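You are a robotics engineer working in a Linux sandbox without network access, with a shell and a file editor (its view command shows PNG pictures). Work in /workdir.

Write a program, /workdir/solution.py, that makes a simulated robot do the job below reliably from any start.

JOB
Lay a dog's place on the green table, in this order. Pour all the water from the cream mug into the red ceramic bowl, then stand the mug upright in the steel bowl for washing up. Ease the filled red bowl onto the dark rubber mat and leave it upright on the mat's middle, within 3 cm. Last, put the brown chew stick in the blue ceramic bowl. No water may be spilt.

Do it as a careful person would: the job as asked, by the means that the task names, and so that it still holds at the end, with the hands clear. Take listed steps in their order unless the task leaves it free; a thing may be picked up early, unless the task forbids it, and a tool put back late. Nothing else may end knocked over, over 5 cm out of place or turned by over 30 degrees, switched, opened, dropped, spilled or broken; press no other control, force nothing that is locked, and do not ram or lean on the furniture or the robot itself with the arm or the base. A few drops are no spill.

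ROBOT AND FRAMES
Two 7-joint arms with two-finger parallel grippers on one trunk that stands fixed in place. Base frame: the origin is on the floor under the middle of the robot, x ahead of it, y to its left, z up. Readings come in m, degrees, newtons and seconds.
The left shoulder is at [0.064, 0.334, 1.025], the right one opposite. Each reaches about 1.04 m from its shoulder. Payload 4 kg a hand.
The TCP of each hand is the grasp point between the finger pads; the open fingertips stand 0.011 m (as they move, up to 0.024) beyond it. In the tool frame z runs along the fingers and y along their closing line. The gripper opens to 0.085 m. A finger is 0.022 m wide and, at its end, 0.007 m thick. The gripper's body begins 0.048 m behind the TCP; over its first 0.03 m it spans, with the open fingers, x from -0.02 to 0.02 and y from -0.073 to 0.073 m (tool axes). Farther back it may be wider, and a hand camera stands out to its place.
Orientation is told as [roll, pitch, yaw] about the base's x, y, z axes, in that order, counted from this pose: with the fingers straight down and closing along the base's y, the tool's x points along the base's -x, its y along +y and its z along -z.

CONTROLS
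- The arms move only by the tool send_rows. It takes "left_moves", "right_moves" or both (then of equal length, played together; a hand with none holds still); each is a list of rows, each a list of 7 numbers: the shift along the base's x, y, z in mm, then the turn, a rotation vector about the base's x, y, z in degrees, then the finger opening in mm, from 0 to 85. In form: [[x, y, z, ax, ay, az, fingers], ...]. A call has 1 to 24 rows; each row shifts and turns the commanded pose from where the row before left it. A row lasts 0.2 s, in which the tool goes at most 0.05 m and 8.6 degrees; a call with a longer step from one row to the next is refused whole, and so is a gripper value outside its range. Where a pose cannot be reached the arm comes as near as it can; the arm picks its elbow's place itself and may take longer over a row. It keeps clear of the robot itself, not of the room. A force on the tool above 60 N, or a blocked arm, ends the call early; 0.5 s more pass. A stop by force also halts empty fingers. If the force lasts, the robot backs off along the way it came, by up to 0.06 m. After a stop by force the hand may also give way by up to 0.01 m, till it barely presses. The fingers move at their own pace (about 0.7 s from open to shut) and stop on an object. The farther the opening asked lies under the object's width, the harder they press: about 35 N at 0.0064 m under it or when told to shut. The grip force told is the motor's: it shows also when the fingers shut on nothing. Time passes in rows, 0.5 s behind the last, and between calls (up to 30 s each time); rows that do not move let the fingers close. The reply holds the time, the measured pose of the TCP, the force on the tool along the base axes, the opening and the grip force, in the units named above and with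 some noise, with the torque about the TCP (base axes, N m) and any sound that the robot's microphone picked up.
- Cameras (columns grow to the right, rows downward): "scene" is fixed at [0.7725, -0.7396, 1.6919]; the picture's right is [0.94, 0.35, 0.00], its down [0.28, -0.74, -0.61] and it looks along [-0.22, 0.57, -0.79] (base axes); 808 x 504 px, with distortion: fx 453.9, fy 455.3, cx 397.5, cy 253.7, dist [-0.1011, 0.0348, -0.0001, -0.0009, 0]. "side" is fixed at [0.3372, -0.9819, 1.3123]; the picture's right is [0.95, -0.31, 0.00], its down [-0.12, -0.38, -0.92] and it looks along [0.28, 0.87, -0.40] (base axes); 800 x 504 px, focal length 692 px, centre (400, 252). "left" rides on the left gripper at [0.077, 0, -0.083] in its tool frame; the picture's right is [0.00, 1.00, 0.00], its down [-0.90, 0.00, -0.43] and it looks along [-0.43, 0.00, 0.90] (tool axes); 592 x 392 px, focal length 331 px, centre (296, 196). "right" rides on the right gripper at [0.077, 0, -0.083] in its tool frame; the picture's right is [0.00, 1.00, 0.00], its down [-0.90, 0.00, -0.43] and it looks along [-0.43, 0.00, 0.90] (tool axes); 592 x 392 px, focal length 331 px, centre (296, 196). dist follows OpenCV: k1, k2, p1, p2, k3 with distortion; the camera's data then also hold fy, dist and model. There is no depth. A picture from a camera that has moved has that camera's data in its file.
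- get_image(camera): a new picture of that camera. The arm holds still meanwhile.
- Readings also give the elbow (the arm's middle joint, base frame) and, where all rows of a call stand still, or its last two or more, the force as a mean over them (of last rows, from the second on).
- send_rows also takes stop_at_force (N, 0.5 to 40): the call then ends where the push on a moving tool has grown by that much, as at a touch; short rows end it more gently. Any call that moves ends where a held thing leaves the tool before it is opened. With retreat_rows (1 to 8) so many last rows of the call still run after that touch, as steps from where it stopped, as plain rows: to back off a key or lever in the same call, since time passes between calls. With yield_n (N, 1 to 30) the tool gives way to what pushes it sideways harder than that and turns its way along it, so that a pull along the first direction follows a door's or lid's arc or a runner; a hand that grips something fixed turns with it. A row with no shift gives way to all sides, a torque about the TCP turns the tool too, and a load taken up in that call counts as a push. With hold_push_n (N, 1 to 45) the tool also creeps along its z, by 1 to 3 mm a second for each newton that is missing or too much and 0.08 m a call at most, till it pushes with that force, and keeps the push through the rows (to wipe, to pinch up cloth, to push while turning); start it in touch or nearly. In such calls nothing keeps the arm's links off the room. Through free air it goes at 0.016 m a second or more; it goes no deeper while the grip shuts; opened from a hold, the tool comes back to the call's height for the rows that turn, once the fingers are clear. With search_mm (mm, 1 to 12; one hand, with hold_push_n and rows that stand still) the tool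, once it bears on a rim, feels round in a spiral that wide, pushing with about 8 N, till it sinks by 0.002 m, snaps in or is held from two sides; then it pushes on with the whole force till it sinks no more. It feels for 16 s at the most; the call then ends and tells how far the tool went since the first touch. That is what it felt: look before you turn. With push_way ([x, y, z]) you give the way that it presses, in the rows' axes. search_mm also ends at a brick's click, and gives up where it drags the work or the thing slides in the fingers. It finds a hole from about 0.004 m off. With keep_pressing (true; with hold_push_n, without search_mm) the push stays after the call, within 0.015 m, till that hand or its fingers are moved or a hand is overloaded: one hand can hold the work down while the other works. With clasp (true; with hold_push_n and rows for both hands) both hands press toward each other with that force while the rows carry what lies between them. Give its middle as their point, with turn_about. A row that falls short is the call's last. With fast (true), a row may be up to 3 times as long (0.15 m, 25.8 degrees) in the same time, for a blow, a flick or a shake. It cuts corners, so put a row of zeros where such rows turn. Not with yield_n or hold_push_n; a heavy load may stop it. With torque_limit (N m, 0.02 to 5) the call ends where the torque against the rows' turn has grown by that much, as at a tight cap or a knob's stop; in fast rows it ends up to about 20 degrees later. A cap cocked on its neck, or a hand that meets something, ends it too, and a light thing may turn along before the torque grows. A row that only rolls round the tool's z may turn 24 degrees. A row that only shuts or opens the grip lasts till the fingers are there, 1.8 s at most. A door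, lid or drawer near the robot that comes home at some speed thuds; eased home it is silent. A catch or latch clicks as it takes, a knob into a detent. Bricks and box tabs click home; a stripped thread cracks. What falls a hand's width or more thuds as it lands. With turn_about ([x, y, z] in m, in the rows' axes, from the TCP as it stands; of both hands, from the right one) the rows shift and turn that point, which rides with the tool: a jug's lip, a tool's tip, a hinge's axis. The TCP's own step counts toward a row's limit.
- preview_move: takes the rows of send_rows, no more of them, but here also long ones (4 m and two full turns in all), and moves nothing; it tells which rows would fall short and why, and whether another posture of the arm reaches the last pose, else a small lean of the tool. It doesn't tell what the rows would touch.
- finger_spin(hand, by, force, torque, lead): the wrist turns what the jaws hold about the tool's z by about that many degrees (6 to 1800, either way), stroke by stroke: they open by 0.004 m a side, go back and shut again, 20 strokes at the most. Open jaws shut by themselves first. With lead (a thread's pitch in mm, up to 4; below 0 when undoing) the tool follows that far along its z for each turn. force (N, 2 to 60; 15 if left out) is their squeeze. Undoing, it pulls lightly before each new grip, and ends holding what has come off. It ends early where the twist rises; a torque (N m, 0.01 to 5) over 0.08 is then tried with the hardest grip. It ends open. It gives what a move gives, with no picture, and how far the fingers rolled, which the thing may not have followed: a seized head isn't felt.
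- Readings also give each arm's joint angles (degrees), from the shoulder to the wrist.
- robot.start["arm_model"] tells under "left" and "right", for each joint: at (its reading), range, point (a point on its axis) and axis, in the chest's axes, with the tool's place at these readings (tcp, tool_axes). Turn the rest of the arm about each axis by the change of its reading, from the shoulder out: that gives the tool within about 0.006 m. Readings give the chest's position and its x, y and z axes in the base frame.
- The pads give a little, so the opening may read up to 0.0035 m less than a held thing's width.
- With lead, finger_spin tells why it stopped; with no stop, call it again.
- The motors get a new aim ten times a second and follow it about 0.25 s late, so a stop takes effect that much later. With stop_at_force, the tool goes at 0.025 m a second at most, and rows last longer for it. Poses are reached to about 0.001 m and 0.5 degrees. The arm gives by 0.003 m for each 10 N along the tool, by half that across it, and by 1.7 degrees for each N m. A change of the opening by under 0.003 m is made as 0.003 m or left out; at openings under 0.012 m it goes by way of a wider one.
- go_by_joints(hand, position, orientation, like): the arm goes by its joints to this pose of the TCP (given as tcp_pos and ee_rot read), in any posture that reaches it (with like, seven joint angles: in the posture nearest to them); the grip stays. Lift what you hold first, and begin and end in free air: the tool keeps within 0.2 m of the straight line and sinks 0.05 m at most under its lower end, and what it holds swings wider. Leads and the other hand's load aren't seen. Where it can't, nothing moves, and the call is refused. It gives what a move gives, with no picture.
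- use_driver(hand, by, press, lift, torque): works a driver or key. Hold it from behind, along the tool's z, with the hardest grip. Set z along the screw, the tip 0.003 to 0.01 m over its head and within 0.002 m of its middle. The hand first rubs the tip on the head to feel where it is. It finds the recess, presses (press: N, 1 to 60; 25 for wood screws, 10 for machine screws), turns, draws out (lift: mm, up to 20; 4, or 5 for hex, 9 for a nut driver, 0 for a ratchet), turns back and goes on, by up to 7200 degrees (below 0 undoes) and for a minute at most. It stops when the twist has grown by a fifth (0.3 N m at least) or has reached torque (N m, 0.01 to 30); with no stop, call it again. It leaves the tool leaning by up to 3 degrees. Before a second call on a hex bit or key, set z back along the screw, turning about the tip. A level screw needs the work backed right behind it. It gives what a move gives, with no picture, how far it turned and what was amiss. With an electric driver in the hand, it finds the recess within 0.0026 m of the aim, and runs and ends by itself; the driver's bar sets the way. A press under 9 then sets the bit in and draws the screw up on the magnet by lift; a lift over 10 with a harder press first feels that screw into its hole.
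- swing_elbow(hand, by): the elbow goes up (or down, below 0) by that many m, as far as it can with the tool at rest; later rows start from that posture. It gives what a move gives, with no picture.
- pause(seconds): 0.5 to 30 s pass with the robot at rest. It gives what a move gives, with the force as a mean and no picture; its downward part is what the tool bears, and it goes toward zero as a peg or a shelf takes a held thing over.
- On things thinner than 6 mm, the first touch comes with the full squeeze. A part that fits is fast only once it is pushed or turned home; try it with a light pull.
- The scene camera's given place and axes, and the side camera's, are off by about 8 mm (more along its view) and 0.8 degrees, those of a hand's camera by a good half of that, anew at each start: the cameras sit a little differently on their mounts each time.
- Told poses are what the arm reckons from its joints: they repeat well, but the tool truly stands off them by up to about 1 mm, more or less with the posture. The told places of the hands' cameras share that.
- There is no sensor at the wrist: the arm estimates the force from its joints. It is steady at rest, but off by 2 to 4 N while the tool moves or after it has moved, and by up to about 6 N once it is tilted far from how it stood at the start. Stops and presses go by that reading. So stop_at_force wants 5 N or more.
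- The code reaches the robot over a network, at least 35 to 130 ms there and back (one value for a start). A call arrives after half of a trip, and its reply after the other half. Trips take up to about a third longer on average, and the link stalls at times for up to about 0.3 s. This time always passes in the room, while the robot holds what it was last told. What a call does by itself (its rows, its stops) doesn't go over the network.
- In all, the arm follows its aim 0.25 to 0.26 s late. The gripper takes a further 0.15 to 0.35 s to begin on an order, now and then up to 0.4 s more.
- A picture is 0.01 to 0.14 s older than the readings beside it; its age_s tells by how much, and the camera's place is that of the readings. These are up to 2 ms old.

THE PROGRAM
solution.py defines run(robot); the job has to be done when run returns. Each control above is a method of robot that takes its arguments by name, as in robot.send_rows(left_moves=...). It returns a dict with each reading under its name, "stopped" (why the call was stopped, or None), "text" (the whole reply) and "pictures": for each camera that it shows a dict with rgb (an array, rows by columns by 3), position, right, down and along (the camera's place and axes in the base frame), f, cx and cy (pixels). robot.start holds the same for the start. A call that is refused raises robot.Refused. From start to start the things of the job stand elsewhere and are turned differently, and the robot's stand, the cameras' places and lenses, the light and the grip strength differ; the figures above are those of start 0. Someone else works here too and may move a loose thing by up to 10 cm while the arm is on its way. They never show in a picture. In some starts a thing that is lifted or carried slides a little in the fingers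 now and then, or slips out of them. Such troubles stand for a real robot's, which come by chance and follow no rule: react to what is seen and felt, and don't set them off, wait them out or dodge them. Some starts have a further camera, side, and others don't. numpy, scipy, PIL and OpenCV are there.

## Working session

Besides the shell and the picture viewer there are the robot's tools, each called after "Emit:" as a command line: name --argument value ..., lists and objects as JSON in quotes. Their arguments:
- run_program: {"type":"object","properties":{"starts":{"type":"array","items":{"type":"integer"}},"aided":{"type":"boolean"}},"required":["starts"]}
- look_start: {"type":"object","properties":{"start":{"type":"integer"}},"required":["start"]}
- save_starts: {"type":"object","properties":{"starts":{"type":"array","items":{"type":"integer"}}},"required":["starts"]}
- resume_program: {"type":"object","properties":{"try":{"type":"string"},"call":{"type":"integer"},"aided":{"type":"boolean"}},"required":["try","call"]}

Start 0 reads:
t: 0.0
left_tcp_pos: [0.3762, -0.0148, 1.2252]
left_ee_rot: [-0.1, -0.1, 0.0]
left_wrist_force: [0.0, 0.0, 0.0]
left_moment: [0.0, 0.0, 0.0]
left_opening: 0.0851
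left_gripper_force: 0.1
left_joint angles: [46.9, 25.4, -0.8, 40.2, 0.4, 114.2, 132.5]
left_elbow: [0.1871, 0.202, 1.405]
right_tcp_pos: [0.417, -0.3484, 1.1493]
right_ee_rot: [0.0, -0.1, -0.1]
right_wrist_force: [0.0, 0.0, 0.0]
right_moment: [0.0, 0.0, 0.0]
right_opening: 0.0851
right_gripper_force: 0.1
right_joint angles: [115.8, -31.5, 77.4, 82.9, 31.6, 102.6, 147.2]
right_elbow: [0.162, -0.519, 1.3867]
chest position: [-0.0, -0.0, 1.0248]
chest axes: [[1.0, -0.0004, 0.0], [0.0004, 1.0, 0.0], [0.0, 0.0, 1.0]]
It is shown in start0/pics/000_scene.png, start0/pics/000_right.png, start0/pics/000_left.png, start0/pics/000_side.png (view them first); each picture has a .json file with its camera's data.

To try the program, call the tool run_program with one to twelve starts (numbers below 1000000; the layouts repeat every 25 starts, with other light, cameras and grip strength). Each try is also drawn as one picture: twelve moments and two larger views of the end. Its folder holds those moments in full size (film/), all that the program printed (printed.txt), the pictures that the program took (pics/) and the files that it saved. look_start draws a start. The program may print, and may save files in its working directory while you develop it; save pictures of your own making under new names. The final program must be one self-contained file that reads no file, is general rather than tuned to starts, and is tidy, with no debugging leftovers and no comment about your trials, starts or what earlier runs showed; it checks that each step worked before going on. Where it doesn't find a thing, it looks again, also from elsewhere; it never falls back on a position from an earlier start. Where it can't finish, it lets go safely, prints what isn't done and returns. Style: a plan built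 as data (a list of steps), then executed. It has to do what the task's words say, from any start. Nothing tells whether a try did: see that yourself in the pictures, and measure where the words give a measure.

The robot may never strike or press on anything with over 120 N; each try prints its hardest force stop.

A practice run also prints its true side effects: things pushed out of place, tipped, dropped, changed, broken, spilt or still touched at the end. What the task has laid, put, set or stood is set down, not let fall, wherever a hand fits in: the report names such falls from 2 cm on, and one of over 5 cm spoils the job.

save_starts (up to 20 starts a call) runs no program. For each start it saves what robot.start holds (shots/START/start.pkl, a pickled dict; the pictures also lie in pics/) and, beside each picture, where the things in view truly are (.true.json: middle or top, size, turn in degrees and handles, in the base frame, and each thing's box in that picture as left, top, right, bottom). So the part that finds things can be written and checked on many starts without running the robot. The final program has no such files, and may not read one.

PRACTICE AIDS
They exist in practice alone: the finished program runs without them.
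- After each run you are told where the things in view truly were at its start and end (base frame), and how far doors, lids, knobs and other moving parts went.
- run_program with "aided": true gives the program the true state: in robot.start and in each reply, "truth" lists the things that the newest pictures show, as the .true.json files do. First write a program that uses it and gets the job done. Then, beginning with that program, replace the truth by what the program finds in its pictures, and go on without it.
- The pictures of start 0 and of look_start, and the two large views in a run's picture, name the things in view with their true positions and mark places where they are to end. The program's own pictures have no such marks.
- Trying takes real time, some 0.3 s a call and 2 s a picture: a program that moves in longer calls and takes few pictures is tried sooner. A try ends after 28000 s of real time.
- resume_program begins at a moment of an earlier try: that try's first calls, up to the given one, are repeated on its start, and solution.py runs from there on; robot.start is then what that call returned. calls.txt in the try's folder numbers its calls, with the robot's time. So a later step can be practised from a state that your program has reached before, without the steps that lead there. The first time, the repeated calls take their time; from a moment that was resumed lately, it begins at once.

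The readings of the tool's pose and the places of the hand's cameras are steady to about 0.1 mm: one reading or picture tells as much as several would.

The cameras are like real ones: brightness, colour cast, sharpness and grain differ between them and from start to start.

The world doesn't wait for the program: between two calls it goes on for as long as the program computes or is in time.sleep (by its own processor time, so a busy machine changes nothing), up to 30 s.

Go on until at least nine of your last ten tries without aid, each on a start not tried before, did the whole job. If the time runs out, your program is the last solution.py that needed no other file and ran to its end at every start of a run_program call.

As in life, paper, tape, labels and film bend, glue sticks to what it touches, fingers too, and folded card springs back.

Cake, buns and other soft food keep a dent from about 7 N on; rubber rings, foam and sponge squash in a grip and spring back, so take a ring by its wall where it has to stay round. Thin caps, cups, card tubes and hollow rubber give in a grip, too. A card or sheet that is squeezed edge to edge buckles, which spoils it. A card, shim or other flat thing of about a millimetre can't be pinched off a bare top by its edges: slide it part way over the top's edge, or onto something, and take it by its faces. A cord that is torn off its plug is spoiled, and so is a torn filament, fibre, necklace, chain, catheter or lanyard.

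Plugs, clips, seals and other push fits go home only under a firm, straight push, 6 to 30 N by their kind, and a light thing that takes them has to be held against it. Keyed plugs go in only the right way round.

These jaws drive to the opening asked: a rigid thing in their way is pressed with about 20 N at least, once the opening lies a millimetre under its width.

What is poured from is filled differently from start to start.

```bash
cd /workdir; ls -laR . | head -50; cat start0/pics/*.json; nproc; free -g; python3 -c "import cv2, scipy, numpy; print(cv2.__version__, scipy.__version__, numpy.__version__)"; python3 --version
```

```text
.:
total 16
drwxr-xr-x  4 agent agent 4096 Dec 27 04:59 .
drwxr-xr-x 22 root  root  4096 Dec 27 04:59 ..
drwxr-xr-x  2 agent agent 4096 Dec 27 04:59 pics
drwxr-xr-x  3 agent agent 4096 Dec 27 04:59 start0

./pics:
total 8
drwxr-xr-x 2 agent agent 4096 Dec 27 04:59 .
drwxr-xr-x 4 agent agent 4096 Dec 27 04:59 ..

./start0:
total 12
drwxr-xr-x 3 agent agent 4096 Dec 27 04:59 .
drwxr-xr-x 4 agent agent 4096 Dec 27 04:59 ..
drwxr-xr-x 2 agent agent 4096 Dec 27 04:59 pics

./start0/pics:
total 1852
drwxr-xr-x 2 agent agent   4096 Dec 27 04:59 .
drwxr-xr-x 3 agent agent   4096 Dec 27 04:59 ..
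-rw-r--r-- 1 agent agent    197 Jan  1  1970 000_left.json
-rw-r--r-- 1 agent agent 339889 Jan  1  1970 000_left.png
-rw-r--r-- 1 agent agent    191 Jan  1  1970 000_right.json
-rw-r--r-- 1 agent agent 326607 Jan  1  1970 000_right.png
-rw-r--r-- 1 agent agent    277 Jan  1  1970 000_scene.json
-rw-r--r-- 1 agent agent 568407 Jan  1  1970 000_scene.png
-rw-r--r-- 1 agent agent    199 Jan  1  1970 000_side.json
-rw-r--r-- 1 agent agent 630837 Jan  1  1970 000_side.png
{"position": [0.2995, -0.0144, 1.3089], "right": [-0.0007, 1.0, -0.002], "down": [0.9017, 0.0015, 0.4324], "along": [0.4324, -0.0014, -0.9017], "f": 331.3, "cx": 296.0, "cy": 196.0, "age_s": 0.054}{"position": [0.3407, -0.3481, 1.2315], "right": [0.0001, 1.0, 0.0], "down": [0.9018, -0.0001, 0.4323], "along": [0.4323, -0.0, -0.9018], "f": 331.3, "cx": 296.0, "cy": 196.0, "age_s": 0.039}{"position": [0.7725, -0.7396, 1.6919], "right": [0.9361, 0.3518, 0.0], "down": [0.2783, -0.7404, -0.6118], "along": [-0.2153, 0.5727, -0.791], "f": 453.9, "cx": 397.5, "cy": 253.7, "fy": 455.3, "dist": [-0.1011, 0.0348, -0.0001, -0.0009, 0], "model": "radial", "age_s": 0.096}{"position": [0.3372, -0.9819, 1.3123], "right": [0.9522, -0.3054, 0.0], "down": [-0.1211, -0.3775, -0.9181], "along": [0.2804, 0.8742, -0.3965], "f": 692.4, "cx": 400.0, "cy": 252.0, "age_s": 0.057}2
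               total        used        free      shared  buff/cache   available
Mem:               3           0           3           0           0           3
Swap:              0           0           0
4.12.0 1.16.1 2.3.5
Python 3.13.15
```

View /workdir/start0/pics/000_scene.png

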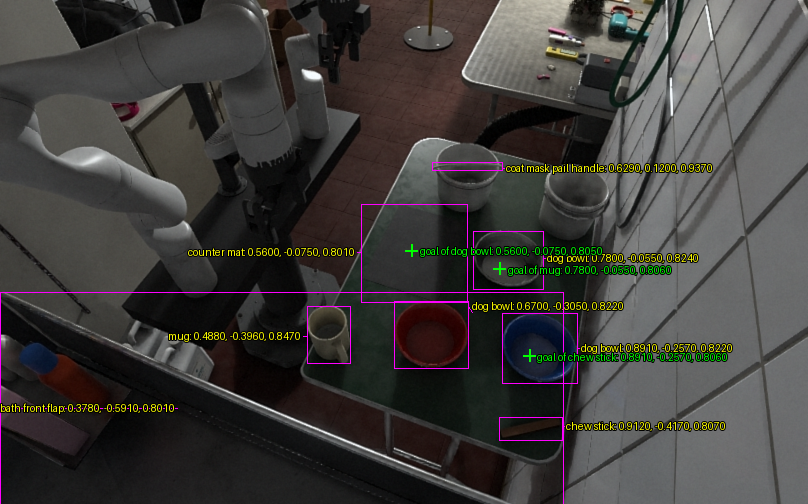

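View /workdir/start0/pics/000_right.png

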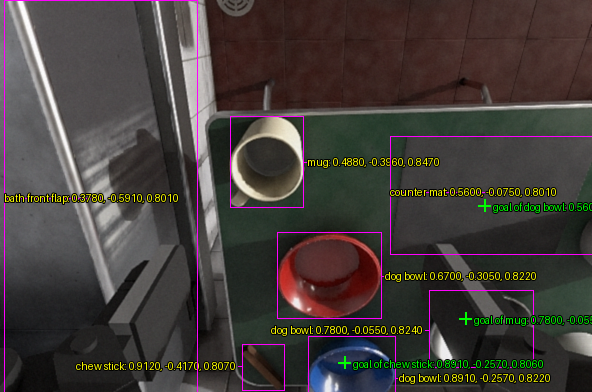

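View /workdir/start0/pics/000_left.png

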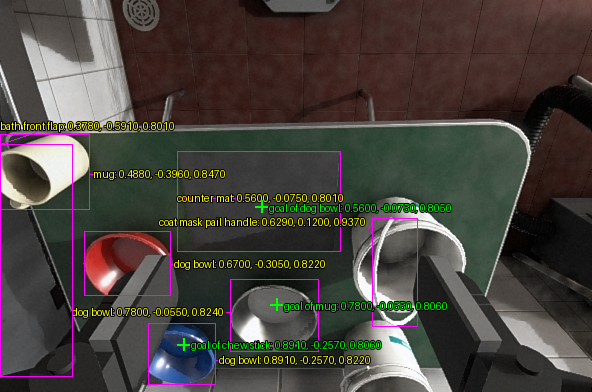

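View /workdir/start0/pics/000_side.png

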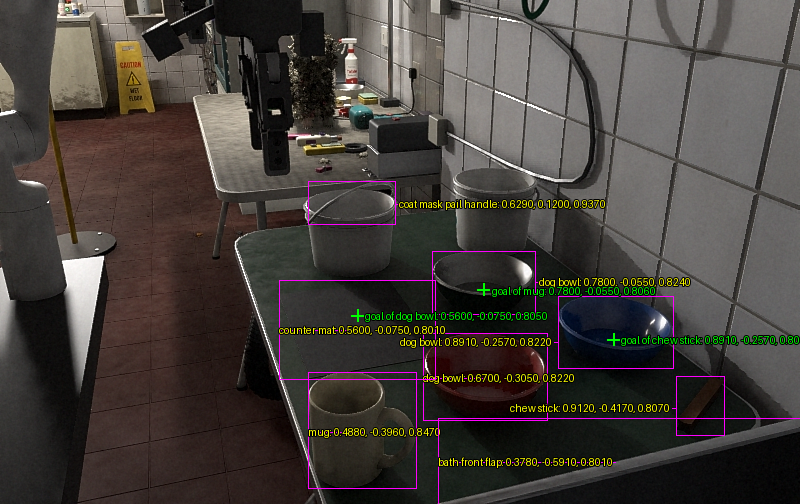

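Emit:
save_starts --starts '[0,1,2,3,4,5,6,7,8,9,10,11,12,13,14,15,16,17,18,19]'

```text
shots/0: start.pkl, pics/000_scene.true.json, pics/000_right.true.json, pics/000_left.true.json, pics/000_side.true.json
shots/1: start.pkl, pics/000_scene.true.json, pics/000_right.true.json, pics/000_left.true.json, pics/000_side.true.json
shots/2: start.pkl, pics/000_scene.true.json, pics/000_right.true.json, pics/000_left.true.json, pics/000_side.true.json
shots/3: start.pkl, pics/000_scene.true.json, pics/000_right.true.json, pics/000_left.true.json, pics/000_side.true.json
shots/4: start.pkl, pics/000_scene.true.json, pics/000_right.true.json, pics/000_left.true.json, pics/000_side.true.json
shots/5: start.pkl, pics/000_scene.true.json, pics/000_right.true.json, pics/000_left.true.json, pics/000_side.true.json
shots/6: start.pkl, pics/000_scene.true.json, pics/000_right.true.json, pics/000_left.true.json, pics/000_side.true.json
shots/7: start.pkl, pics/000_scene.true.json, pics/000_right.true.json, pics/000_left.true.json, pics/000_side.true.json
shots/8: start.pkl, pics/000_scene.true.json, pics/000_right.true.json, pics/000_left.true.json, pics/000_side.true.json
shots/9: start.pkl, pics/000_scene.true.json, pics/000_right.true.json, pics/000_left.true.json, pics/000_side.true.json
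shots/10: start.pkl, pics/000_scene.true.json, pics/000_right.true.json, pics/000_left.true.json, pics/000_side.true.json
shots/11: start.pkl, pics/000_scene.true.json, pics/000_right.true.json, pics/000_left.true.json, pics/000_side.true.json
shots/12: start.pkl, pics/000_scene.true.json, pics/000_right.true.json, pics/000_left.true.json, pics/000_side.true.json
shots/13: start.pkl, pics/000_scene.true.json, pics/000_right.true.json, pics/000_left.true.json, pics/000_side.true.json
shots/14: start.pkl, pics/000_scene.true.json, pics/000_right.true.json, pics/000_left.true.json, pics/000_side.true.json
shots/15: start.pkl, pics/000_scene.true.json, pics/000_right.true.json, pics/000_left.true.json, pics/000_side.true.json
shots/16: start.pkl, pics/000_scene.true.json, pics/000_right.true.json, pics/000_left.true.json, pics/000_side.true.json
shots/17: start.pkl, pics/000_scene.true.json, pics/000_right.true.json, pics/000_left.true.json, pics/000_side.true.json
shots/18: start.pkl, pics/000_scene.true.json, pics/000_right.true.json, pics/000_left.true.json, pics/000_side.true.json
shots/19: start.pkl, pics/000_scene.true.json, pics/000_right.true.json, pics/000_left.true.json, pics/000_side.true.json
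```

```bash
cd /workdir; ls shots/0 shots/0/pics; cat shots/0/pics/000_scene.true.json; echo; python3 -c "
import pickle
d=pickle.load(open('shots/0/start.pkl','rb'))
for k,v in d.items():
    if k=='pictures':
        for c,p in v.items(): print(c,{a:(b if a!='rgb' else b.shape) for a,b in p.items()})
    else: print(k,repr(v))
"
```

```text
shots/0:
pics
start.pkl

shots/0/pics:
000_left.json
000_left.png
000_left.true.json
000_right.json
000_right.png
000_right.true.json
000_scene.json
000_scene.png
000_scene.true.json
000_side.json
000_side.png
000_side.true.json
{"time_s": 0.0, "things": [{"name": "mug", "centre": [0.488, -0.396, 0.847], "size": [0.116, 0.078, 0.095], "yaw": -39.0, "tilt": 0, "foot_top_z": [0.799, 0.894], "handles": [[0.53, -0.43, 0.855]], "box": [307, 306, 350, 363]}, {"name": "dog bowl", "centre": [0.67, -0.305, 0.822], "size": [0.15, 0.15, 0.046], "yaw": 180.0, "tilt": 0, "foot_top_z": [0.799, 0.845], "box": [394, 301, 468, 368]}, {"name": "dog bowl", "centre": [0.78, -0.055, 0.824], "size": [0.16, 0.16, 0.049], "yaw": 180.0, "tilt": 0, "foot_top_z": [0.799, 0.848], "box": [473, 231, 543, 289]}, {"name": "counter mat", "centre": [0.56, -0.075, 0.801], "size": [0.26, 0.19, 0.002], "yaw": -90.0, "tilt": 0, "foot_top_z": [0.8, 0.802], "box": [361, 204, 467, 302]}, {"name": "chew stick", "centre": [0.912, -0.417, 0.807], "size": [0.12, 0.016, 0.016], "yaw": -149.0, "tilt": 0, "foot_top_z": [0.799, 0.815], "box": [499, 417, 562, 440]}, {"name": "dog bowl", "centre": [0.891, -0.257, 0.822], "size": [0.15, 0.15, 0.046], "yaw": 70.0, "tilt": 0, "foot_top_z": [0.799, 0.845], "box": [502, 313, 577, 383]}, {"name": "coat mask pail handle", "centre": [0.629, 0.12, 0.937], "handles": [[0.637, 0.1, 0.961]], "moves": "turns", "axis": [0.93, 0.37, 0.0], "pivot":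 [0.615, 0.155, 0.895], "now": 42.3, "shut_open": [-100.0, 100.0], "box": [432, 162, 502, 170]}, {"name": "bath front flap", "centre": [0.378, -0.591, 0.801], "handles": [[0.05, -0.591, 0.91]], "moves": "turns", "axis": [-1.0, 0.0, 0.0], "pivot": [1.0, -0.58, 0.686], "now": -0.0, "shut_open": [0.0, 88.0], "box": [0, 292, 563, 522]}]}
stopped None
text 't: 0.0\nleft_tcp_pos: [0.3762, -0.0148, 1.2252]\nleft_ee_rot: [-0.1, -0.1, 0.0]\nleft_wrist_force: [0.0, 0.0, 0.0]\nleft_moment: [0.0, 0.0, 0.0]\nleft_opening: 0.0851\nleft_gripper_force: 0.1\nleft_joint angles: [46.9, 25.4, -0.8, 40.2, 0.4, 114.2, 132.5]\nleft_elbow: [0.1871, 0.202, 1.405]\nright_tcp_pos: [0.417, -0.3484, 1.1493]\nright_ee_rot: [0.0, -0.1, -0.1]\nright_wrist_force: [0.0, 0.0, 0.0]\nright_moment: [0.0, 0.0, 0.0]\nright_opening: 0.0851\nright_gripper_force: 0.1\nright_joint angles: [115.8, -31.5, 77.4, 82.9, 31.6, 102.6, 147.2]\nright_elbow: [0.162, -0.519, 1.3867]\nchest position: [-0.0, -0.0, 1.0248]\nchest axes: [[1.0, -0.0004, 0.0], [0.0004, 1.0, 0.0], [0.0, 0.0, 1.0]]'
t 0.0
left_tcp_pos [0.3762, -0.0148, 1.2252]
left_ee_rot [-0.1, -0.1, 0.0]
left_wrist_force [0.0, 0.0, 0.0]
left_moment [0.0, 0.0, 0.0]
left_opening 0.0851
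left_gripper_force 0.1
left_joint angles [46.9, 25.4, -0.8, 40.2, 0.4, 114.2, 132.5]
left_elbow [0.1871, 0.202, 1.405]
right_tcp_pos [0.417, -0.3484, 1.1493]
right_ee_rot [0.0, -0.1, -0.1]
right_wrist_force [0.0, 0.0, 0.0]
right_moment [0.0, 0.0, 0.0]
right_opening 0.0851
right_gripper_force 0.1
right_joint angles [115.8, -31.5, 77.4, 82.9, 31.6, 102.6, 147.2]
right_elbow [0.162, -0.519, 1.3867]
chest position [-0.0, -0.0, 1.0248]
chest axes [[1.0, -0.0004, 0.0], [0.0004, 1.0, 0.0], [0.0, 0.0, 1.0]]
scene {'position': array([ 0.7725, -0.7396,  1.6919]), 'right': array([0.9361, 0.3518, 0.    ]), 'down': array([ 0.2783, -0.7404, -0.6118]), 'along': array([-0.2153,  0.5727, -0.791 ]), 'f': 453.9, 'cx': 397.5, 'cy': 253.7, 'fy': 455.3, 'dist': array([-1.011e-01,  3.480e-02, -1.000e-04, -9.000e-04,  0.000e+00]), 'model': 'radial', 'age_s': 0.096, 'rgb': (504, 808, 3)}
right {'position': array([ 0.3407, -0.3481,  1.2315]), 'right': array([1.e-04, 1.e+00, 0.e+00]), 'down': array([ 9.018e-01, -1.000e-04,  4.323e-01]), 'along': array([ 0.4323, -0.    , -0.9018]), 'f': 331.3, 'cx': 296.0, 'cy': 196.0, 'age_s': 0.039, 'rgb': (392, 592, 3)}
left {'position': array([ 0.2995, -0.0144,  1.3089]), 'right': array([-7.e-04,  1.e+00, -2.e-03]), 'down': array([0.9017, 0.0015, 0.4324]), 'along': array([ 0.4324, -0.0014, -0.9017]), 'f': 331.3, 'cx': 296.0, 'cy': 196.0, 'age_s': 0.054, 'rgb': (392, 592, 3)}
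side {'position': array([ 0.3372, -0.9819,  1.3123]), 'right': array([ 0.9522, -0.3054,  0.    ]), 'down': array([-0.1211, -0.3775, -0.9181]), 'along': array([ 0.2804,  0.8742, -0.3965]), 'f': 692.4, 'cx': 400.0, 'cy': 252.0, 'age_s': 0.057, 'rgb': (504, 800, 3)}
arm_model {'left': {'at': [46.92, 25.45, -0.83, 40.17, 0.36, 114.25, 132.46], 'range': [[-175.0, 175.0], [-126.0, 126.0], [-175.0, 175.0], [2.0, 145.0], [-175.0, 175.0], [-117.0, 117.0], [-175.0, 175.0]], 'point': [[0.06, 0.33, -0.1284], [0.0639, 0.3337, 0.0], [0.1303, 0.272, 0.19], [0.1873, 0.2017, 0.38], [0.3109, 0.0574, 0.4661], [0.3759, -0.0139, 0.5098], [0.376, -0.0143, 0.3424]], 'axis': [[0.0, 0.0, -1.0], [0.7304, 0.683, 0.0], [0.2935, -0.3138, 0.903], [0.7393, 0.6733, -0.0063], [0.6152, -0.6716, 0.4129], [0.7376, 0.6753, -0.0005], [0.0013, -0.0022, -1.0]], 'slides': [False, False, False, False, False, False, False], 'tcp': [0.3762, -0.0146, 0.2003], 'tool_axes': [[-1.0, -0.0002, -0.0013], [-0.0002, 1.0, -0.0022], [0.0013, -0.0022, -1.0]]}, 'right': {'at': [115.77, -31.49, 77.45, 82.86, 31.56, 102.58, 147.21], 'range': [[-175.0, 175.0], [-126.0, 126.0], [-175.0, 175.0], [2.0, 145.0], [-175.0, 175.0], [-117.0, 117.0], [-175.0, 175.0]], 'point': [[0.06, -0.33, -0.1284], [0.0648, -0.3277, 0.0], [0.1184, -0.4239, 0.1794], [0.1626, -0.5187, 0.362], [0.3301, -0.4044, 0.4108], [0.4169, -0.3483, 0.434], [0.417, -0.3482, 0.2665]], 'axis': [[0.0, 0.0, 1.0], [-0.9006, -0.4347, 0.0], [-0.2271, 0.4705, -0.8527], [-0.5575, 0.6551, 0.5099], [-0.8205, -0.5282, -0.2186], [-0.5411, 0.841, -0.0009], [-0.0012, 0.0003, 1.0]], 'slides': [False, False, False, False, False, False, False], 'tcp': [0.4172, -0.3483, 0.1245], 'tool_axes': [[-1.0, 0.0006, -0.0012], [0.0006, 1.0, -0.0003], [0.0012, -0.0003, -1.0]]}}
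```

```bash
cd /workdir; cat > summ.py <<'E'
import pickle,json,glob,sys,os
import numpy as np
for s in sorted(int(x) for x in os.listdir('shots')):
    d=pickle.load(open(f'shots/{s}/start.pkl','rb'))
    th={}
    for f in sorted(glob.glob(f'shots/{s}/pics/*.true.json')):
        for t in json.load(open(f))['things']:
            th[(t['name'],tuple(t['centre']))]=t
    print('==',s,list(d['pictures']),'L',d['left_tcp_pos'],d['left_ee_rot'],'R',d['right_tcp_pos'],d['right_ee_rot'],'chest',d['chest position'],d['chest axes'][0])
    for k,t in sorted(th.items()):
        print('   ',t['name'],t['centre'],t.get('size'),t.get('yaw'),t.get('foot_top_z'),t.get('handles',''))
E
python3 summ.py
```

```text
== 0 ['scene', 'right', 'left', 'side'] L [0.3762, -0.0148, 1.2252] [-0.1, -0.1, 0.0] R [0.417, -0.3484, 1.1493] [0.0, -0.1, -0.1] chest [-0.0, -0.0, 1.0248] [1.0, -0.0004, 0.0]
    bath front flap [0.378, -0.591, 0.801] None None None [[0.05, -0.591, 0.91]]
    chew stick [0.912, -0.417, 0.807] [0.12, 0.016, 0.016] -149.0 [0.799, 0.815] 
    coat mask pail handle [0.629, 0.12, 0.937] None None None [[0.637, 0.1, 0.961]]
    counter mat [0.56, -0.075, 0.801] [0.26, 0.19, 0.002] -90.0 [0.8, 0.802] 
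    dog bowl [0.67, -0.305, 0.822] [0.15, 0.15, 0.046] 180.0 [0.799, 0.845] 
    dog bowl [0.78, -0.055, 0.824] [0.16, 0.16, 0.049] 180.0 [0.799, 0.848] 
    dog bowl [0.891, -0.257, 0.822] [0.15, 0.15, 0.046] 70.0 [0.799, 0.845] 
    mug [0.488, -0.396, 0.847] [0.116, 0.078, 0.095] -39.0 [0.799, 0.894] [[0.53, -0.43, 0.855]]
== 1 ['scene', 'right', 'left', 'side'] L [0.3441, 0.152, 1.206] [0.0, 0.0, -0.1] R [0.3387, -0.1645, 1.2117] [0.1, -0.1, -0.2] chest [-0.0001, 0.0, 1.0247] [1.0, -0.0004, 0.0]
    chew stick [0.832, -0.172, 0.807] [0.12, 0.016, 0.016] 65.0 [0.799, 0.815] 
    coat mask pail handle [0.554, 0.365, 0.937] None None None [[0.562, 0.345, 0.961]]
    counter mat [0.485, 0.17, 0.801] [0.26, 0.19, 0.002] -90.0 [0.8, 0.802] 
    dog bowl [0.589, -0.088, 0.822] [0.15, 0.15, 0.046] -56.0 [0.799, 0.845] 
    dog bowl [0.705, 0.19, 0.824] [0.16, 0.16, 0.049] 180.0 [0.799, 0.848] 
    dog bowl [0.822, -0.014, 0.822] [0.15, 0.15, 0.046] 96.0 [0.799, 0.845] 
    mug [0.406, -0.036, 0.847] [0.116, 0.078, 0.095] -85.0 [0.799, 0.894] [[0.411, -0.089, 0.855]]
== 2 ['scene', 'right', 'left', 'side'] L [0.4555, 0.0615, 1.0971] [-0.1, 0.0, 0.0] R [0.317, -0.204, 1.2215] [0.0, 0.0, -0.1] chest [-0.0001, 0.0001, 1.0247] [1.0, -0.0004, 0.0]
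    chew stick [0.799, -0.218, 0.807] [0.12, 0.016, 0.016] 36.0 [0.799, 0.815] 
    coat balm pail handle [0.781, 0.304, 0.904] None None None [[0.796, 0.278, 0.899]]
    coat mask pail [0.475, 0.35, 0.856] [0.158, 0.158, 0.112] -158.0 [0.799, 0.912] 
    coat mask pail handle [0.489, 0.315, 0.937] None None None [[0.497, 0.295, 0.961]]
    counter mat [0.403, 0.086, 0.801] [0.26, 0.19, 0.002] -95.0 [0.8, 0.802] 
    dog bowl [0.535, -0.174, 0.822] [0.15, 0.15, 0.046] 80.0 [0.799, 0.845] 
    dog bowl [0.64, 0.14, 0.824] [0.16, 0.16, 0.049] 180.0 [0.799, 0.848] 
    dog bowl [0.71, -0.03, 0.822] [0.15, 0.15, 0.046] 180.0 [0.799, 0.845] 
    folding grooming table [0.558, 0.14, 0.4] [0.563, 0.84, 0.8] 180.0 [0.0, 0.8] 
    mug [0.349, -0.208, 0.847] [0.116, 0.078, 0.095] -180.0 [0.799, 0.894] [[0.295, -0.208, 0.855]]
== 3 ['scene', 'right', 'left', 'side'] L [0.5391, 0.0676, 1.0965] [0.0, 0.0, 0.0] R [0.3744, -0.267, 1.1629] [0.0, -0.1, 0.0] chest [-0.0001, 0.0001, 1.0249] [1.0, -0.0004, 0.0]
    chew stick [0.876, -0.269, 0.807] [0.12, 0.016, 0.016] 2.0 [0.799, 0.815] 
    coat mask pail [0.615, 0.259, 0.856] [0.158, 0.158, 0.112] -158.0 [0.799, 0.912] 
    coat mask pail handle [0.629, 0.224, 0.937] None None None [[0.637, 0.204, 0.961]]
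    counter mat [0.56, 0.029, 0.801] [0.26, 0.19, 0.002] -90.0 [0.8, 0.802] 
    dog bowl [0.67, -0.201, 0.822] [0.15, 0.15, 0.046] 180.0 [0.799, 0.845] 
    dog bowl [0.821, 0.044, 0.824] [0.16, 0.16, 0.049] 5.0 [0.799, 0.848] 
    dog bowl [0.857, -0.144, 0.822] [0.15, 0.15, 0.046] -174.0 [0.799, 0.845] 
    folding grooming table [0.698, 0.049, 0.4] [0.563, 0.84, 0.8] 180.0 [0.0, 0.8] 
    mug [0.482, -0.279, 0.847] [0.116, 0.078, 0.095] 21.0 [0.799, 0.894] [[0.532, -0.26, 0.855]]
== 4 ['scene', 'right', 'left', 'side'] L [0.4225, 0.1809, 1.1414] [0.0, 0.0, -0.1] R [0.3599, -0.1094, 1.1576] [0.0, 0.0, 0.0] chest [-0.0001, -0.0001, 1.0248] [1.0, -0.0004, 0.0]
    chew stick [0.799, -0.157, 0.807] [0.12, 0.016, 0.016] -102.0 [0.799, 0.815] 
    coat mask pail [0.565, 0.396, 0.856] [0.158, 0.158, 0.112] -158.0 [0.799, 0.912] 
    coat mask pail handle [0.579, 0.361, 0.937] None None None [[0.587, 0.341, 0.961]]
    counter mat [0.51, 0.166, 0.801] [0.26, 0.19, 0.002] -90.0 [0.8, 0.802] 
    dog bowl [0.591, -0.041, 0.822] [0.15, 0.15, 0.046] -1.0 [0.799, 0.845] 
    dog bowl [0.73, 0.186, 0.824] [0.16, 0.16, 0.049] 180.0 [0.799, 0.848] 
    dog bowl [0.8, 0.016, 0.822] [0.15, 0.15, 0.046] 180.0 [0.799, 0.845] 
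    mug [0.428, -0.062, 0.847] [0.116, 0.078, 0.095] -90.0 [0.799, 0.894] [[0.428, -0.116, 0.855]]
== 5 ['scene', 'right', 'left', 'side'] L [0.4173, 0.1929, 1.0967] [-0.1, -0.1, -0.1] R [0.368, -0.0762, 1.1522] [0.0, 0.0, 0.0] chest [-0.0, 0.0, 1.0249] [1.0, -0.0004, 0.0]
    chew stick [0.788, -0.035, 0.807] [0.12, 0.016, 0.016] 54.0 [0.799, 0.815] 
    coat mask pail [0.565, 0.494, 0.856] [0.158, 0.158, 0.112] -158.0 [0.799, 0.912] 
    coat mask pail handle [0.579, 0.459, 0.937] None None None [[0.587, 0.439, 0.961]]
    counter mat [0.51, 0.264, 0.801] [0.26, 0.19, 0.002] -90.0 [0.8, 0.802] 
    dog bowl [0.62, 0.034, 0.822] [0.15, 0.15, 0.046] 180.0 [0.799, 0.845] 
    dog bowl [0.73, 0.284, 0.824] [0.16, 0.16, 0.049] 180.0 [0.799, 0.848] 
    dog bowl [0.8, 0.114, 0.822] [0.15, 0.15, 0.046] 180.0 [0.799, 0.845] 
    folding grooming table [0.648, 0.284, 0.4] [0.563, 0.84, 0.8] 180.0 [0.0, 0.8] 
    mug [0.432, -0.045, 0.847] [0.116, 0.078, 0.095] -115.0 [0.799, 0.894] [[0.41, -0.094, 0.855]]
== 6 ['scene', 'right', 'left', 'side'] L [0.3641, 0.0957, 1.1388] [0.0, 0.0, 0.0] R [0.3997, -0.2273, 1.1674] [0.0, 0.0, 0.0] chest [-0.0001, -0.0001, 1.0245] [1.0, -0.0004, 0.0]
    chew stick [0.9, -0.276, 0.807] [0.12, 0.016, 0.016] -140.0 [0.799, 0.815] 
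    coat mask pail [0.615, 0.284, 0.856] [0.158, 0.158, 0.112] -158.0 [0.799, 0.912] 
    coat mask pail handle [0.629, 0.249, 0.937] None None None [[0.637, 0.229, 0.961]]
    counter mat [0.56, 0.054, 0.801] [0.26, 0.19, 0.002] -90.0 [0.8, 0.802] 
    dog bowl [0.67, -0.176, 0.822] [0.15, 0.15, 0.046] 180.0 [0.799, 0.845] 
    dog bowl [0.78, 0.074, 0.824] [0.16, 0.16, 0.049] 180.0 [0.799, 0.848] 
    dog bowl [0.888, -0.134, 0.822] [0.15, 0.15, 0.046] 96.0 [0.799, 0.845] 
    mug [0.5, -0.267, 0.847] [0.116, 0.078, 0.095] 150.0 [0.799, 0.894] [[0.454, -0.241, 0.855]]
== 7 ['scene', 'right', 'left', 'side'] L [0.4558, 0.0587, 1.1583] [0.0, 0.0, 0.0] R [0.3769, -0.2634, 1.1621] [-0.1, -0.1, -0.1] chest [-0.0, 0.0001, 1.0248] [1.0, -0.0004, 0.0]
    chew stick [0.82, -0.254, 0.807] [0.12, 0.016, 0.016] -167.0 [0.799, 0.815] 
    coat mask pail [0.565, 0.274, 0.856] [0.158, 0.158, 0.112] -158.0 [0.799, 0.912] 
    coat mask pail handle [0.579, 0.239, 0.937] None None None [[0.587, 0.219, 0.961]]
    counter mat [0.51, 0.044, 0.801] [0.26, 0.19, 0.002] -90.0 [0.8, 0.802] 
    dog bowl [0.62, -0.186, 0.822] [0.15, 0.15, 0.046] 180.0 [0.799, 0.845] 
    dog bowl [0.702, 0.062, 0.824] [0.16, 0.16, 0.049] -94.0 [0.799, 0.848] 
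    dog bowl [0.862, -0.127, 0.822] [0.15, 0.15, 0.046] 8.0 [0.799, 0.845] 
    mug [0.441, -0.283, 0.847] [0.116, 0.078, 0.095] 15.0 [0.799, 0.894] [[0.493, -0.269, 0.855]]
== 8 ['scene', 'right', 'left', 'side'] L [0.3674, 0.0813, 1.1975] [0.0, 0.0, 0.0] R [0.4008, -0.2257, 1.1233] [0.1, 0.0, -0.1] chest [0.0, -0.0001, 1.0248] [1.0, -0.0004, 0.0]
    chew stick [0.684, -0.217, 0.807] [0.12, 0.016, 0.016] 126.0 [0.799, 0.815] 
    coat mask pail handle [0.501, 0.315, 0.937] None None None [[0.509, 0.295, 0.961]]
    counter mat [0.432, 0.12, 0.801] [0.26, 0.19, 0.002] -90.0 [0.8, 0.802] 
    dog bowl [0.542, -0.11, 0.822] [0.15, 0.15, 0.046] 180.0 [0.799, 0.845] 
    dog bowl [0.652, 0.14, 0.824] [0.16, 0.16, 0.049] 180.0 [0.799, 0.848] 
    dog bowl [0.773, -0.028, 0.822] [0.15, 0.15, 0.046] 90.0 [0.799, 0.845] 
    mug [0.381, -0.231, 0.847] [0.116, 0.078, 0.095] -135.0 [0.799, 0.894] [[0.343, -0.269, 0.855]]
== 9 ['scene', 'right', 'left', 'side'] L [0.4348, 0.1468, 1.1362] [0.1, 0.0, -0.3] R [0.4225, -0.1813, 1.1367] [0.0, 0.0, -0.1] chest [-0.0001, 0.0, 1.0248] [1.0, -0.0004, 0.0]
    chew stick [0.819, -0.149, 0.807] [0.12, 0.016, 0.016] 16.0 [0.799, 0.815] 
    coat mask pail [0.565, 0.399, 0.856] [0.158, 0.158, 0.112] -158.0 [0.799, 0.912] 
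    coat mask pail handle [0.579, 0.364, 0.937] None None None [[0.587, 0.344, 0.961]]
    counter mat [0.51, 0.169, 0.801] [0.26, 0.19, 0.002] -90.0 [0.8, 0.802] 
    dog bowl [0.62, -0.061, 0.822] [0.15, 0.15, 0.046] 180.0 [0.799, 0.845] 
    dog bowl [0.73, 0.189, 0.824] [0.16, 0.16, 0.049] 180.0 [0.799, 0.848] 
    dog bowl [0.8, 0.019, 0.822] [0.15, 0.15, 0.046] 180.0 [0.799, 0.845] 
    mug [0.458, -0.093, 0.847] [0.116, 0.078, 0.095] 148.0 [0.799, 0.894] [[0.412, -0.064, 0.855]]
== 10 ['scene', 'right', 'left', 'side'] L [0.4193, 0.1891, 1.142] [0.0, 0.0, 0.0] R [0.4162, -0.1957, 1.1531] [-0.2, 0.0, 0.1] chest [0.0, 0.0003, 1.0246] [1.0, 0.0, 0.0]
    chew stick [0.83, -0.135, 0.807] [0.12, 0.016, 0.016] 112.0 [0.799, 0.815] 
    coat mask pail [0.565, 0.413, 0.856] [0.158, 0.158, 0.112] -158.0 [0.799, 0.912] 
    coat mask pail handle [0.579, 0.378, 0.937] None None None [[0.587, 0.358, 0.961]]
    counter mat [0.51, 0.183, 0.801] [0.26, 0.19, 0.002] -90.0 [0.8, 0.802] 
    dog bowl [0.636, -0.037, 0.822] [0.15, 0.15, 0.046] 169.0 [0.799, 0.845] 
    dog bowl [0.73, 0.203, 0.824] [0.16, 0.16, 0.049] 180.0 [0.799, 0.848] 
    dog bowl [0.862, 0.022, 0.822] [0.15, 0.15, 0.046] 91.0 [0.799, 0.845] 
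    mug [0.459, -0.113, 0.847] [0.116, 0.078, 0.095] -177.0 [0.799, 0.894] [[0.406, -0.116, 0.855]]
== 11 ['scene', 'right', 'left', 'side'] L [0.3622, 0.1026, 1.1551] [0.0, 0.0, 0.0] R [0.3339, -0.1742, 1.2037] [0.0, -0.1, -0.1] chest [0.0, 0.0001, 1.0247] [1.0, -0.0004, 0.0]
    chew stick [0.752, -0.194, 0.807] [0.12, 0.016, 0.016] -115.0 [0.799, 0.815] 
    coat mask pail handle [0.579, 0.335, 0.937] None None None [[0.587, 0.315, 0.961]]
    counter mat [0.51, 0.14, 0.801] [0.26, 0.19, 0.002] -90.0 [0.8, 0.802] 
    dog bowl [0.597, -0.163, 0.822] [0.15, 0.15, 0.046] -84.0 [0.799, 0.845] 
    dog bowl [0.73, 0.16, 0.824] [0.16, 0.16, 0.049] 180.0 [0.799, 0.848] 
    dog bowl [0.779, -0.018, 0.822] [0.15, 0.15, 0.046] -174.0 [0.799, 0.845] 
    mug [0.426, -0.039, 0.847] [0.116, 0.078, 0.095] 0.0 [0.799, 0.894] [[0.479, -0.039, 0.855]]
== 12 ['scene', 'right', 'left', 'side'] L [0.334, 0.1732, 1.2178] [0.0, 0.2, -0.1] R [0.421, -0.1851, 1.1523] [0.0, 0.0, -0.1] chest [0.0, 0.0001, 1.0248] [1.0, -0.0004, 0.0]
    chew stick [0.748, -0.145, 0.807] [0.12, 0.016, 0.016] -89.0 [0.799, 0.815] 
    coat mask pail handle [0.519, 0.365, 0.937] None None None [[0.527, 0.345, 0.961]]
    counter mat [0.416, 0.159, 0.801] [0.26, 0.19, 0.002] -7.0 [0.8, 0.802] 
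    dog bowl [0.56, -0.06, 0.822] [0.15, 0.15, 0.046] 180.0 [0.799, 0.845] 
    dog bowl [0.67, 0.19, 0.824] [0.16, 0.16, 0.049] 180.0 [0.799, 0.848] 
    dog bowl [0.74, 0.02, 0.822] [0.15, 0.15, 0.046] 180.0 [0.799, 0.845] 
    mug [0.375, -0.043, 0.847] [0.116, 0.078, 0.095] 179.0 [0.799, 0.894] [[0.321, -0.042, 0.855]]
== 13 ['scene', 'right', 'left', 'side'] L [0.4392, 0.1359, 1.096] [0.0, 0.0, 0.0] R [0.4005, -0.2277, 1.1338] [0.0, -0.2, 0.0] chest [-0.0001, 0.0001, 1.0249] [1.0, 0.0, 0.0]
    chew stick [0.786, -0.283, 0.807] [0.12, 0.016, 0.016] 71.0 [0.799, 0.815] 
    coat mask pail [0.523, 0.3, 0.856] [0.158, 0.158, 0.112] -158.0 [0.799, 0.912] 
    coat mask pail handle [0.537, 0.265, 0.937] None None None [[0.545, 0.245, 0.961]]
    counter mat [0.468, 0.07, 0.801] [0.26, 0.19, 0.002] -90.0 [0.8, 0.802] 
    dog bowl [0.578, -0.16, 0.822] [0.15, 0.15, 0.046] -180.0 [0.799, 0.845] 
    dog bowl [0.703, 0.083, 0.824] [0.16, 0.16, 0.049] 74.0 [0.799, 0.848] 
    dog bowl [0.743, -0.107, 0.822] [0.15, 0.15, 0.046] -1.0 [0.799, 0.845] 
    folding grooming table [0.606, 0.09, 0.4] [0.563, 0.84, 0.8] -180.0 [0.0, 0.8] 
    mug [0.423, -0.12, 0.847] [0.116, 0.078, 0.095] 176.0 [0.799, 0.894] [[0.37, -0.116, 0.855]]
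== 14 ['scene', 'right', 'left', 'side'] L [0.3296, 0.1803, 1.219] [0.0, 0.0, -0.3] R [0.3626, -0.1, 1.1915] [0.0, 0.0, -0.1] chest [0.0001, -0.0, 1.0247] [1.0, -0.0004, 0.0]
    chew stick [0.76, -0.062, 0.807] [0.12, 0.016, 0.016] 40.0 [0.799, 0.815] 
    counter mat [0.51, 0.287, 0.801] [0.26, 0.19, 0.002] -90.0 [0.8, 0.802] 
    dog bowl [0.62, 0.057, 0.822] [0.15, 0.15, 0.046] 180.0 [0.799, 0.845] 
    dog bowl [0.73, 0.307, 0.824] [0.16, 0.16, 0.049] 180.0 [0.799, 0.848] 
    dog bowl [0.854, 0.107, 0.822] [0.15, 0.15, 0.046] 77.0 [0.799, 0.845] 
    mug [0.449, 0.062, 0.847] [0.116, 0.078, 0.095] -147.0 [0.799, 0.894] [[0.404, 0.032, 0.855]]
== 15 ['scene', 'right', 'left', 'side'] L [0.4498, 0.0957, 1.0962] [0.0, 0.0, -0.1] R [0.3564, -0.2908, 1.2261] [0.0, 0.0, 0.0] chest [0.0, -0.0001, 1.0249] [1.0, -0.0004, 0.0]
    chew stick [0.768, -0.315, 0.807] [0.12, 0.016, 0.016] -112.0 [0.799, 0.815] 
    coat mask pail [0.565, 0.269, 0.856] [0.158, 0.158, 0.112] -158.0 [0.799, 0.912] 
    coat mask pail handle [0.579, 0.234, 0.937] None None None [[0.587, 0.214, 0.961]]
    counter mat [0.51, 0.039, 0.801] [0.26, 0.19, 0.002] -90.0 [0.8, 0.802] 
    dog bowl [0.62, -0.191, 0.822] [0.15, 0.15, 0.046] 180.0 [0.799, 0.845] 
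    dog bowl [0.73, 0.059, 0.824] [0.16, 0.16, 0.049] 180.0 [0.799, 0.848] 
    dog bowl [0.8, -0.111, 0.822] [0.15, 0.15, 0.046] 180.0 [0.799, 0.845] 
    folding grooming table [0.648, 0.059, 0.4] [0.563, 0.84, 0.8] 180.0 [0.0, 0.8] 
    mug [0.46, -0.317, 0.847] [0.116, 0.078, 0.095] -101.0 [0.799, 0.894] [[0.45, -0.369, 0.855]]
== 16 ['scene', 'right', 'left', 'side'] L [0.3399, 0.1611, 1.1996] [0.0, 0.0, -0.1] R [0.3522, -0.1307, 1.1962] [0.0, 0.0, 0.0] chest [0.0003, 0.0, 1.0248] [1.0, -0.0004, 0.0]
    chew stick [0.765, -0.185, 0.807] [0.12, 0.016, 0.016] 92.0 [0.799, 0.815] 
    coat mask pail handle [0.555, 0.365, 0.937] None None None [[0.563, 0.345, 0.961]]
    counter mat [0.486, 0.17, 0.801] [0.26, 0.19, 0.002] -90.0 [0.8, 0.802] 
    dog bowl [0.596, -0.06, 0.822] [0.15, 0.15, 0.046] 180.0 [0.799, 0.845] 
    dog bowl [0.706, 0.19, 0.824] [0.16, 0.16, 0.049] 180.0 [0.799, 0.848] 
    dog bowl [0.798, -0.006, 0.822] [0.15, 0.15, 0.046] -80.0 [0.799, 0.845] 
    mug [0.441, -0.126, 0.847] [0.116, 0.078, 0.095] -106.0 [0.799, 0.894] [[0.427, -0.178, 0.855]]
== 17 ['scene', 'right', 'left', 'side'] L [0.4254, 0.1749, 1.1202] [-0.1, 0.0, 0.0] R [0.333, -0.1748, 1.2089] [0.0, 0.0, -0.1] chest [0.0001, -0.0001, 1.0248] [1.0, -0.0004, 0.0]
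    chew stick [0.848, -0.188, 0.807] [0.12, 0.016, 0.016] 143.0 [0.799, 0.815] 
    coat mask pail [0.565, 0.38, 0.856] [0.158, 0.158, 0.112] -158.0 [0.799, 0.912] 
    coat mask pail handle [0.579, 0.345, 0.937] None None None [[0.587, 0.325, 0.961]]
    counter mat [0.51, 0.15, 0.801] [0.26, 0.19, 0.002] -90.0 [0.8, 0.802] 
    dog bowl [0.61, -0.12, 0.822] [0.15, 0.15, 0.046] -92.0 [0.799, 0.845] 
    dog bowl [0.73, 0.17, 0.824] [0.16, 0.16, 0.049] 180.0 [0.799, 0.848] 
    dog bowl [0.826, -0.035, 0.822] [0.15, 0.15, 0.046] 18.0 [0.799, 0.845] 
    folding grooming table [0.648, 0.17, 0.4] [0.563, 0.84, 0.8] 180.0 [0.0, 0.8] 
    mug [0.455, -0.156, 0.847] [0.116, 0.078, 0.095] -101.0 [0.799, 0.894] [[0.445, -0.208, 0.855]]
== 18 ['scene', 'right', 'left', 'side'] L [0.4432, 0.1209, 1.097] [-0.1, 0.0, -0.1] R [0.3879, -0.248, 1.1484] [0.0, -0.1, -0.2] chest [-0.0001, -0.0002, 1.0247] [1.0, -0.0004, 0.0]
    chew stick [0.659, -0.066, 0.807] [0.12, 0.016, 0.016] -90.0 [0.799, 0.815] 
    coat balm pail handle [0.823, 0.254, 0.904] None None None [[0.838, 0.228, 0.899]]
    coat mask pail [0.517, 0.3, 0.856] [0.158, 0.158, 0.112] -158.0 [0.799, 0.912] 
    coat mask pail handle [0.531, 0.265, 0.937] None None None [[0.539, 0.245, 0.961]]
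    counter mat [0.462, 0.07, 0.801] [0.26, 0.19, 0.002] -90.0 [0.8, 0.802] 
    dog bowl [0.544, -0.246, 0.822] [0.15, 0.15, 0.046] -94.0 [0.799, 0.845] 
    dog bowl [0.682, 0.09, 0.824] [0.16, 0.16, 0.049] 180.0 [0.799, 0.848] 
    dog bowl [0.787, -0.112, 0.822] [0.15, 0.15, 0.046] -108.0 [0.799, 0.845] 
    folding grooming table [0.6, 0.09, 0.4] [0.563, 0.84, 0.8] 180.0 [0.0, 0.8] 
    mug [0.384, -0.18, 0.847] [0.116, 0.078, 0.095] 180.0 [0.799, 0.894] [[0.33, -0.18, 0.855]]
== 19 ['scene', 'right', 'left', 'side'] L [0.3365, 0.1681, 1.2148] [0.1, 0.2, 0.2] R [0.4068, -0.2134, 1.1197] [0.0, 0.0, 0.0] chest [0.0001, -0.0, 1.0248] [1.0, 0.0, 0.0]
    chew stick [0.88, -0.094, 0.807] [0.12, 0.016, 0.016] -20.0 [0.799, 0.815] 
    coat mask pail handle [0.579, 0.379, 0.937] None None None [[0.587, 0.359, 0.961]]
    counter mat [0.51, 0.184, 0.801] [0.26, 0.19, 0.002] -90.0 [0.8, 0.802] 
    dog bowl [0.62, -0.046, 0.822] [0.15, 0.15, 0.046] -180.0 [0.799, 0.845] 
    dog bowl [0.73, 0.204, 0.824] [0.16, 0.16, 0.049] -180.0 [0.799, 0.848] 
    dog bowl [0.8, 0.034, 0.822] [0.15, 0.15, 0.046] -180.0 [0.799, 0.845] 
    mug [0.456, -0.165, 0.847] [0.116, 0.078, 0.095] -47.0 [0.799, 0.894] [[0.493, -0.204, 0.855]]
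```

```bash
cd /workdir; cat > mont.py <<'E'
import pickle,sys,cv2,numpy as np
def mont(ims,cols,out,scale=1):
    h=max(i.shape[0] for i in ims);w=max(i.shape[1] for i in ims)
    rows=(len(ims)+cols-1)//cols
    M=np.zeros((rows*h,cols*w,3),np.uint8)
    for k,i in enumerate(ims):
        M[k//cols*h:k//cols*h+i.shape[0],k%cols*w:k%cols*w+i.shape[1]]=i
    if scale!=1: M=cv2.resize(M,None,fx=scale,fy=scale,interpolation=cv2.INTER_AREA if scale<1 else cv2.INTER_CUBIC)
    cv2.imwrite(out,M[...,::-1])
if __name__=='__main__':
    cam=sys.argv[1]; ims=[]
    for s in sys.argv[3:]:
        d=pickle.load(open(f'shots/{s}/start.pkl','rb'))
        im=d['pictures'][cam]['rgb'].copy()
        cv2.putText(im,s,(10,30),0,1,(255,255,0),2)
        ims.append(im)
    mont(ims,3,sys.argv[2],0.8)
E
mkdir -p v; python3 mont.py scene v/m1.png 0 1 2 3 4 5 6 7 8; python3 mont.py scene v/m2.png 9 10 11 12 13 14 15 16 17 
```

```text
(no output)
```

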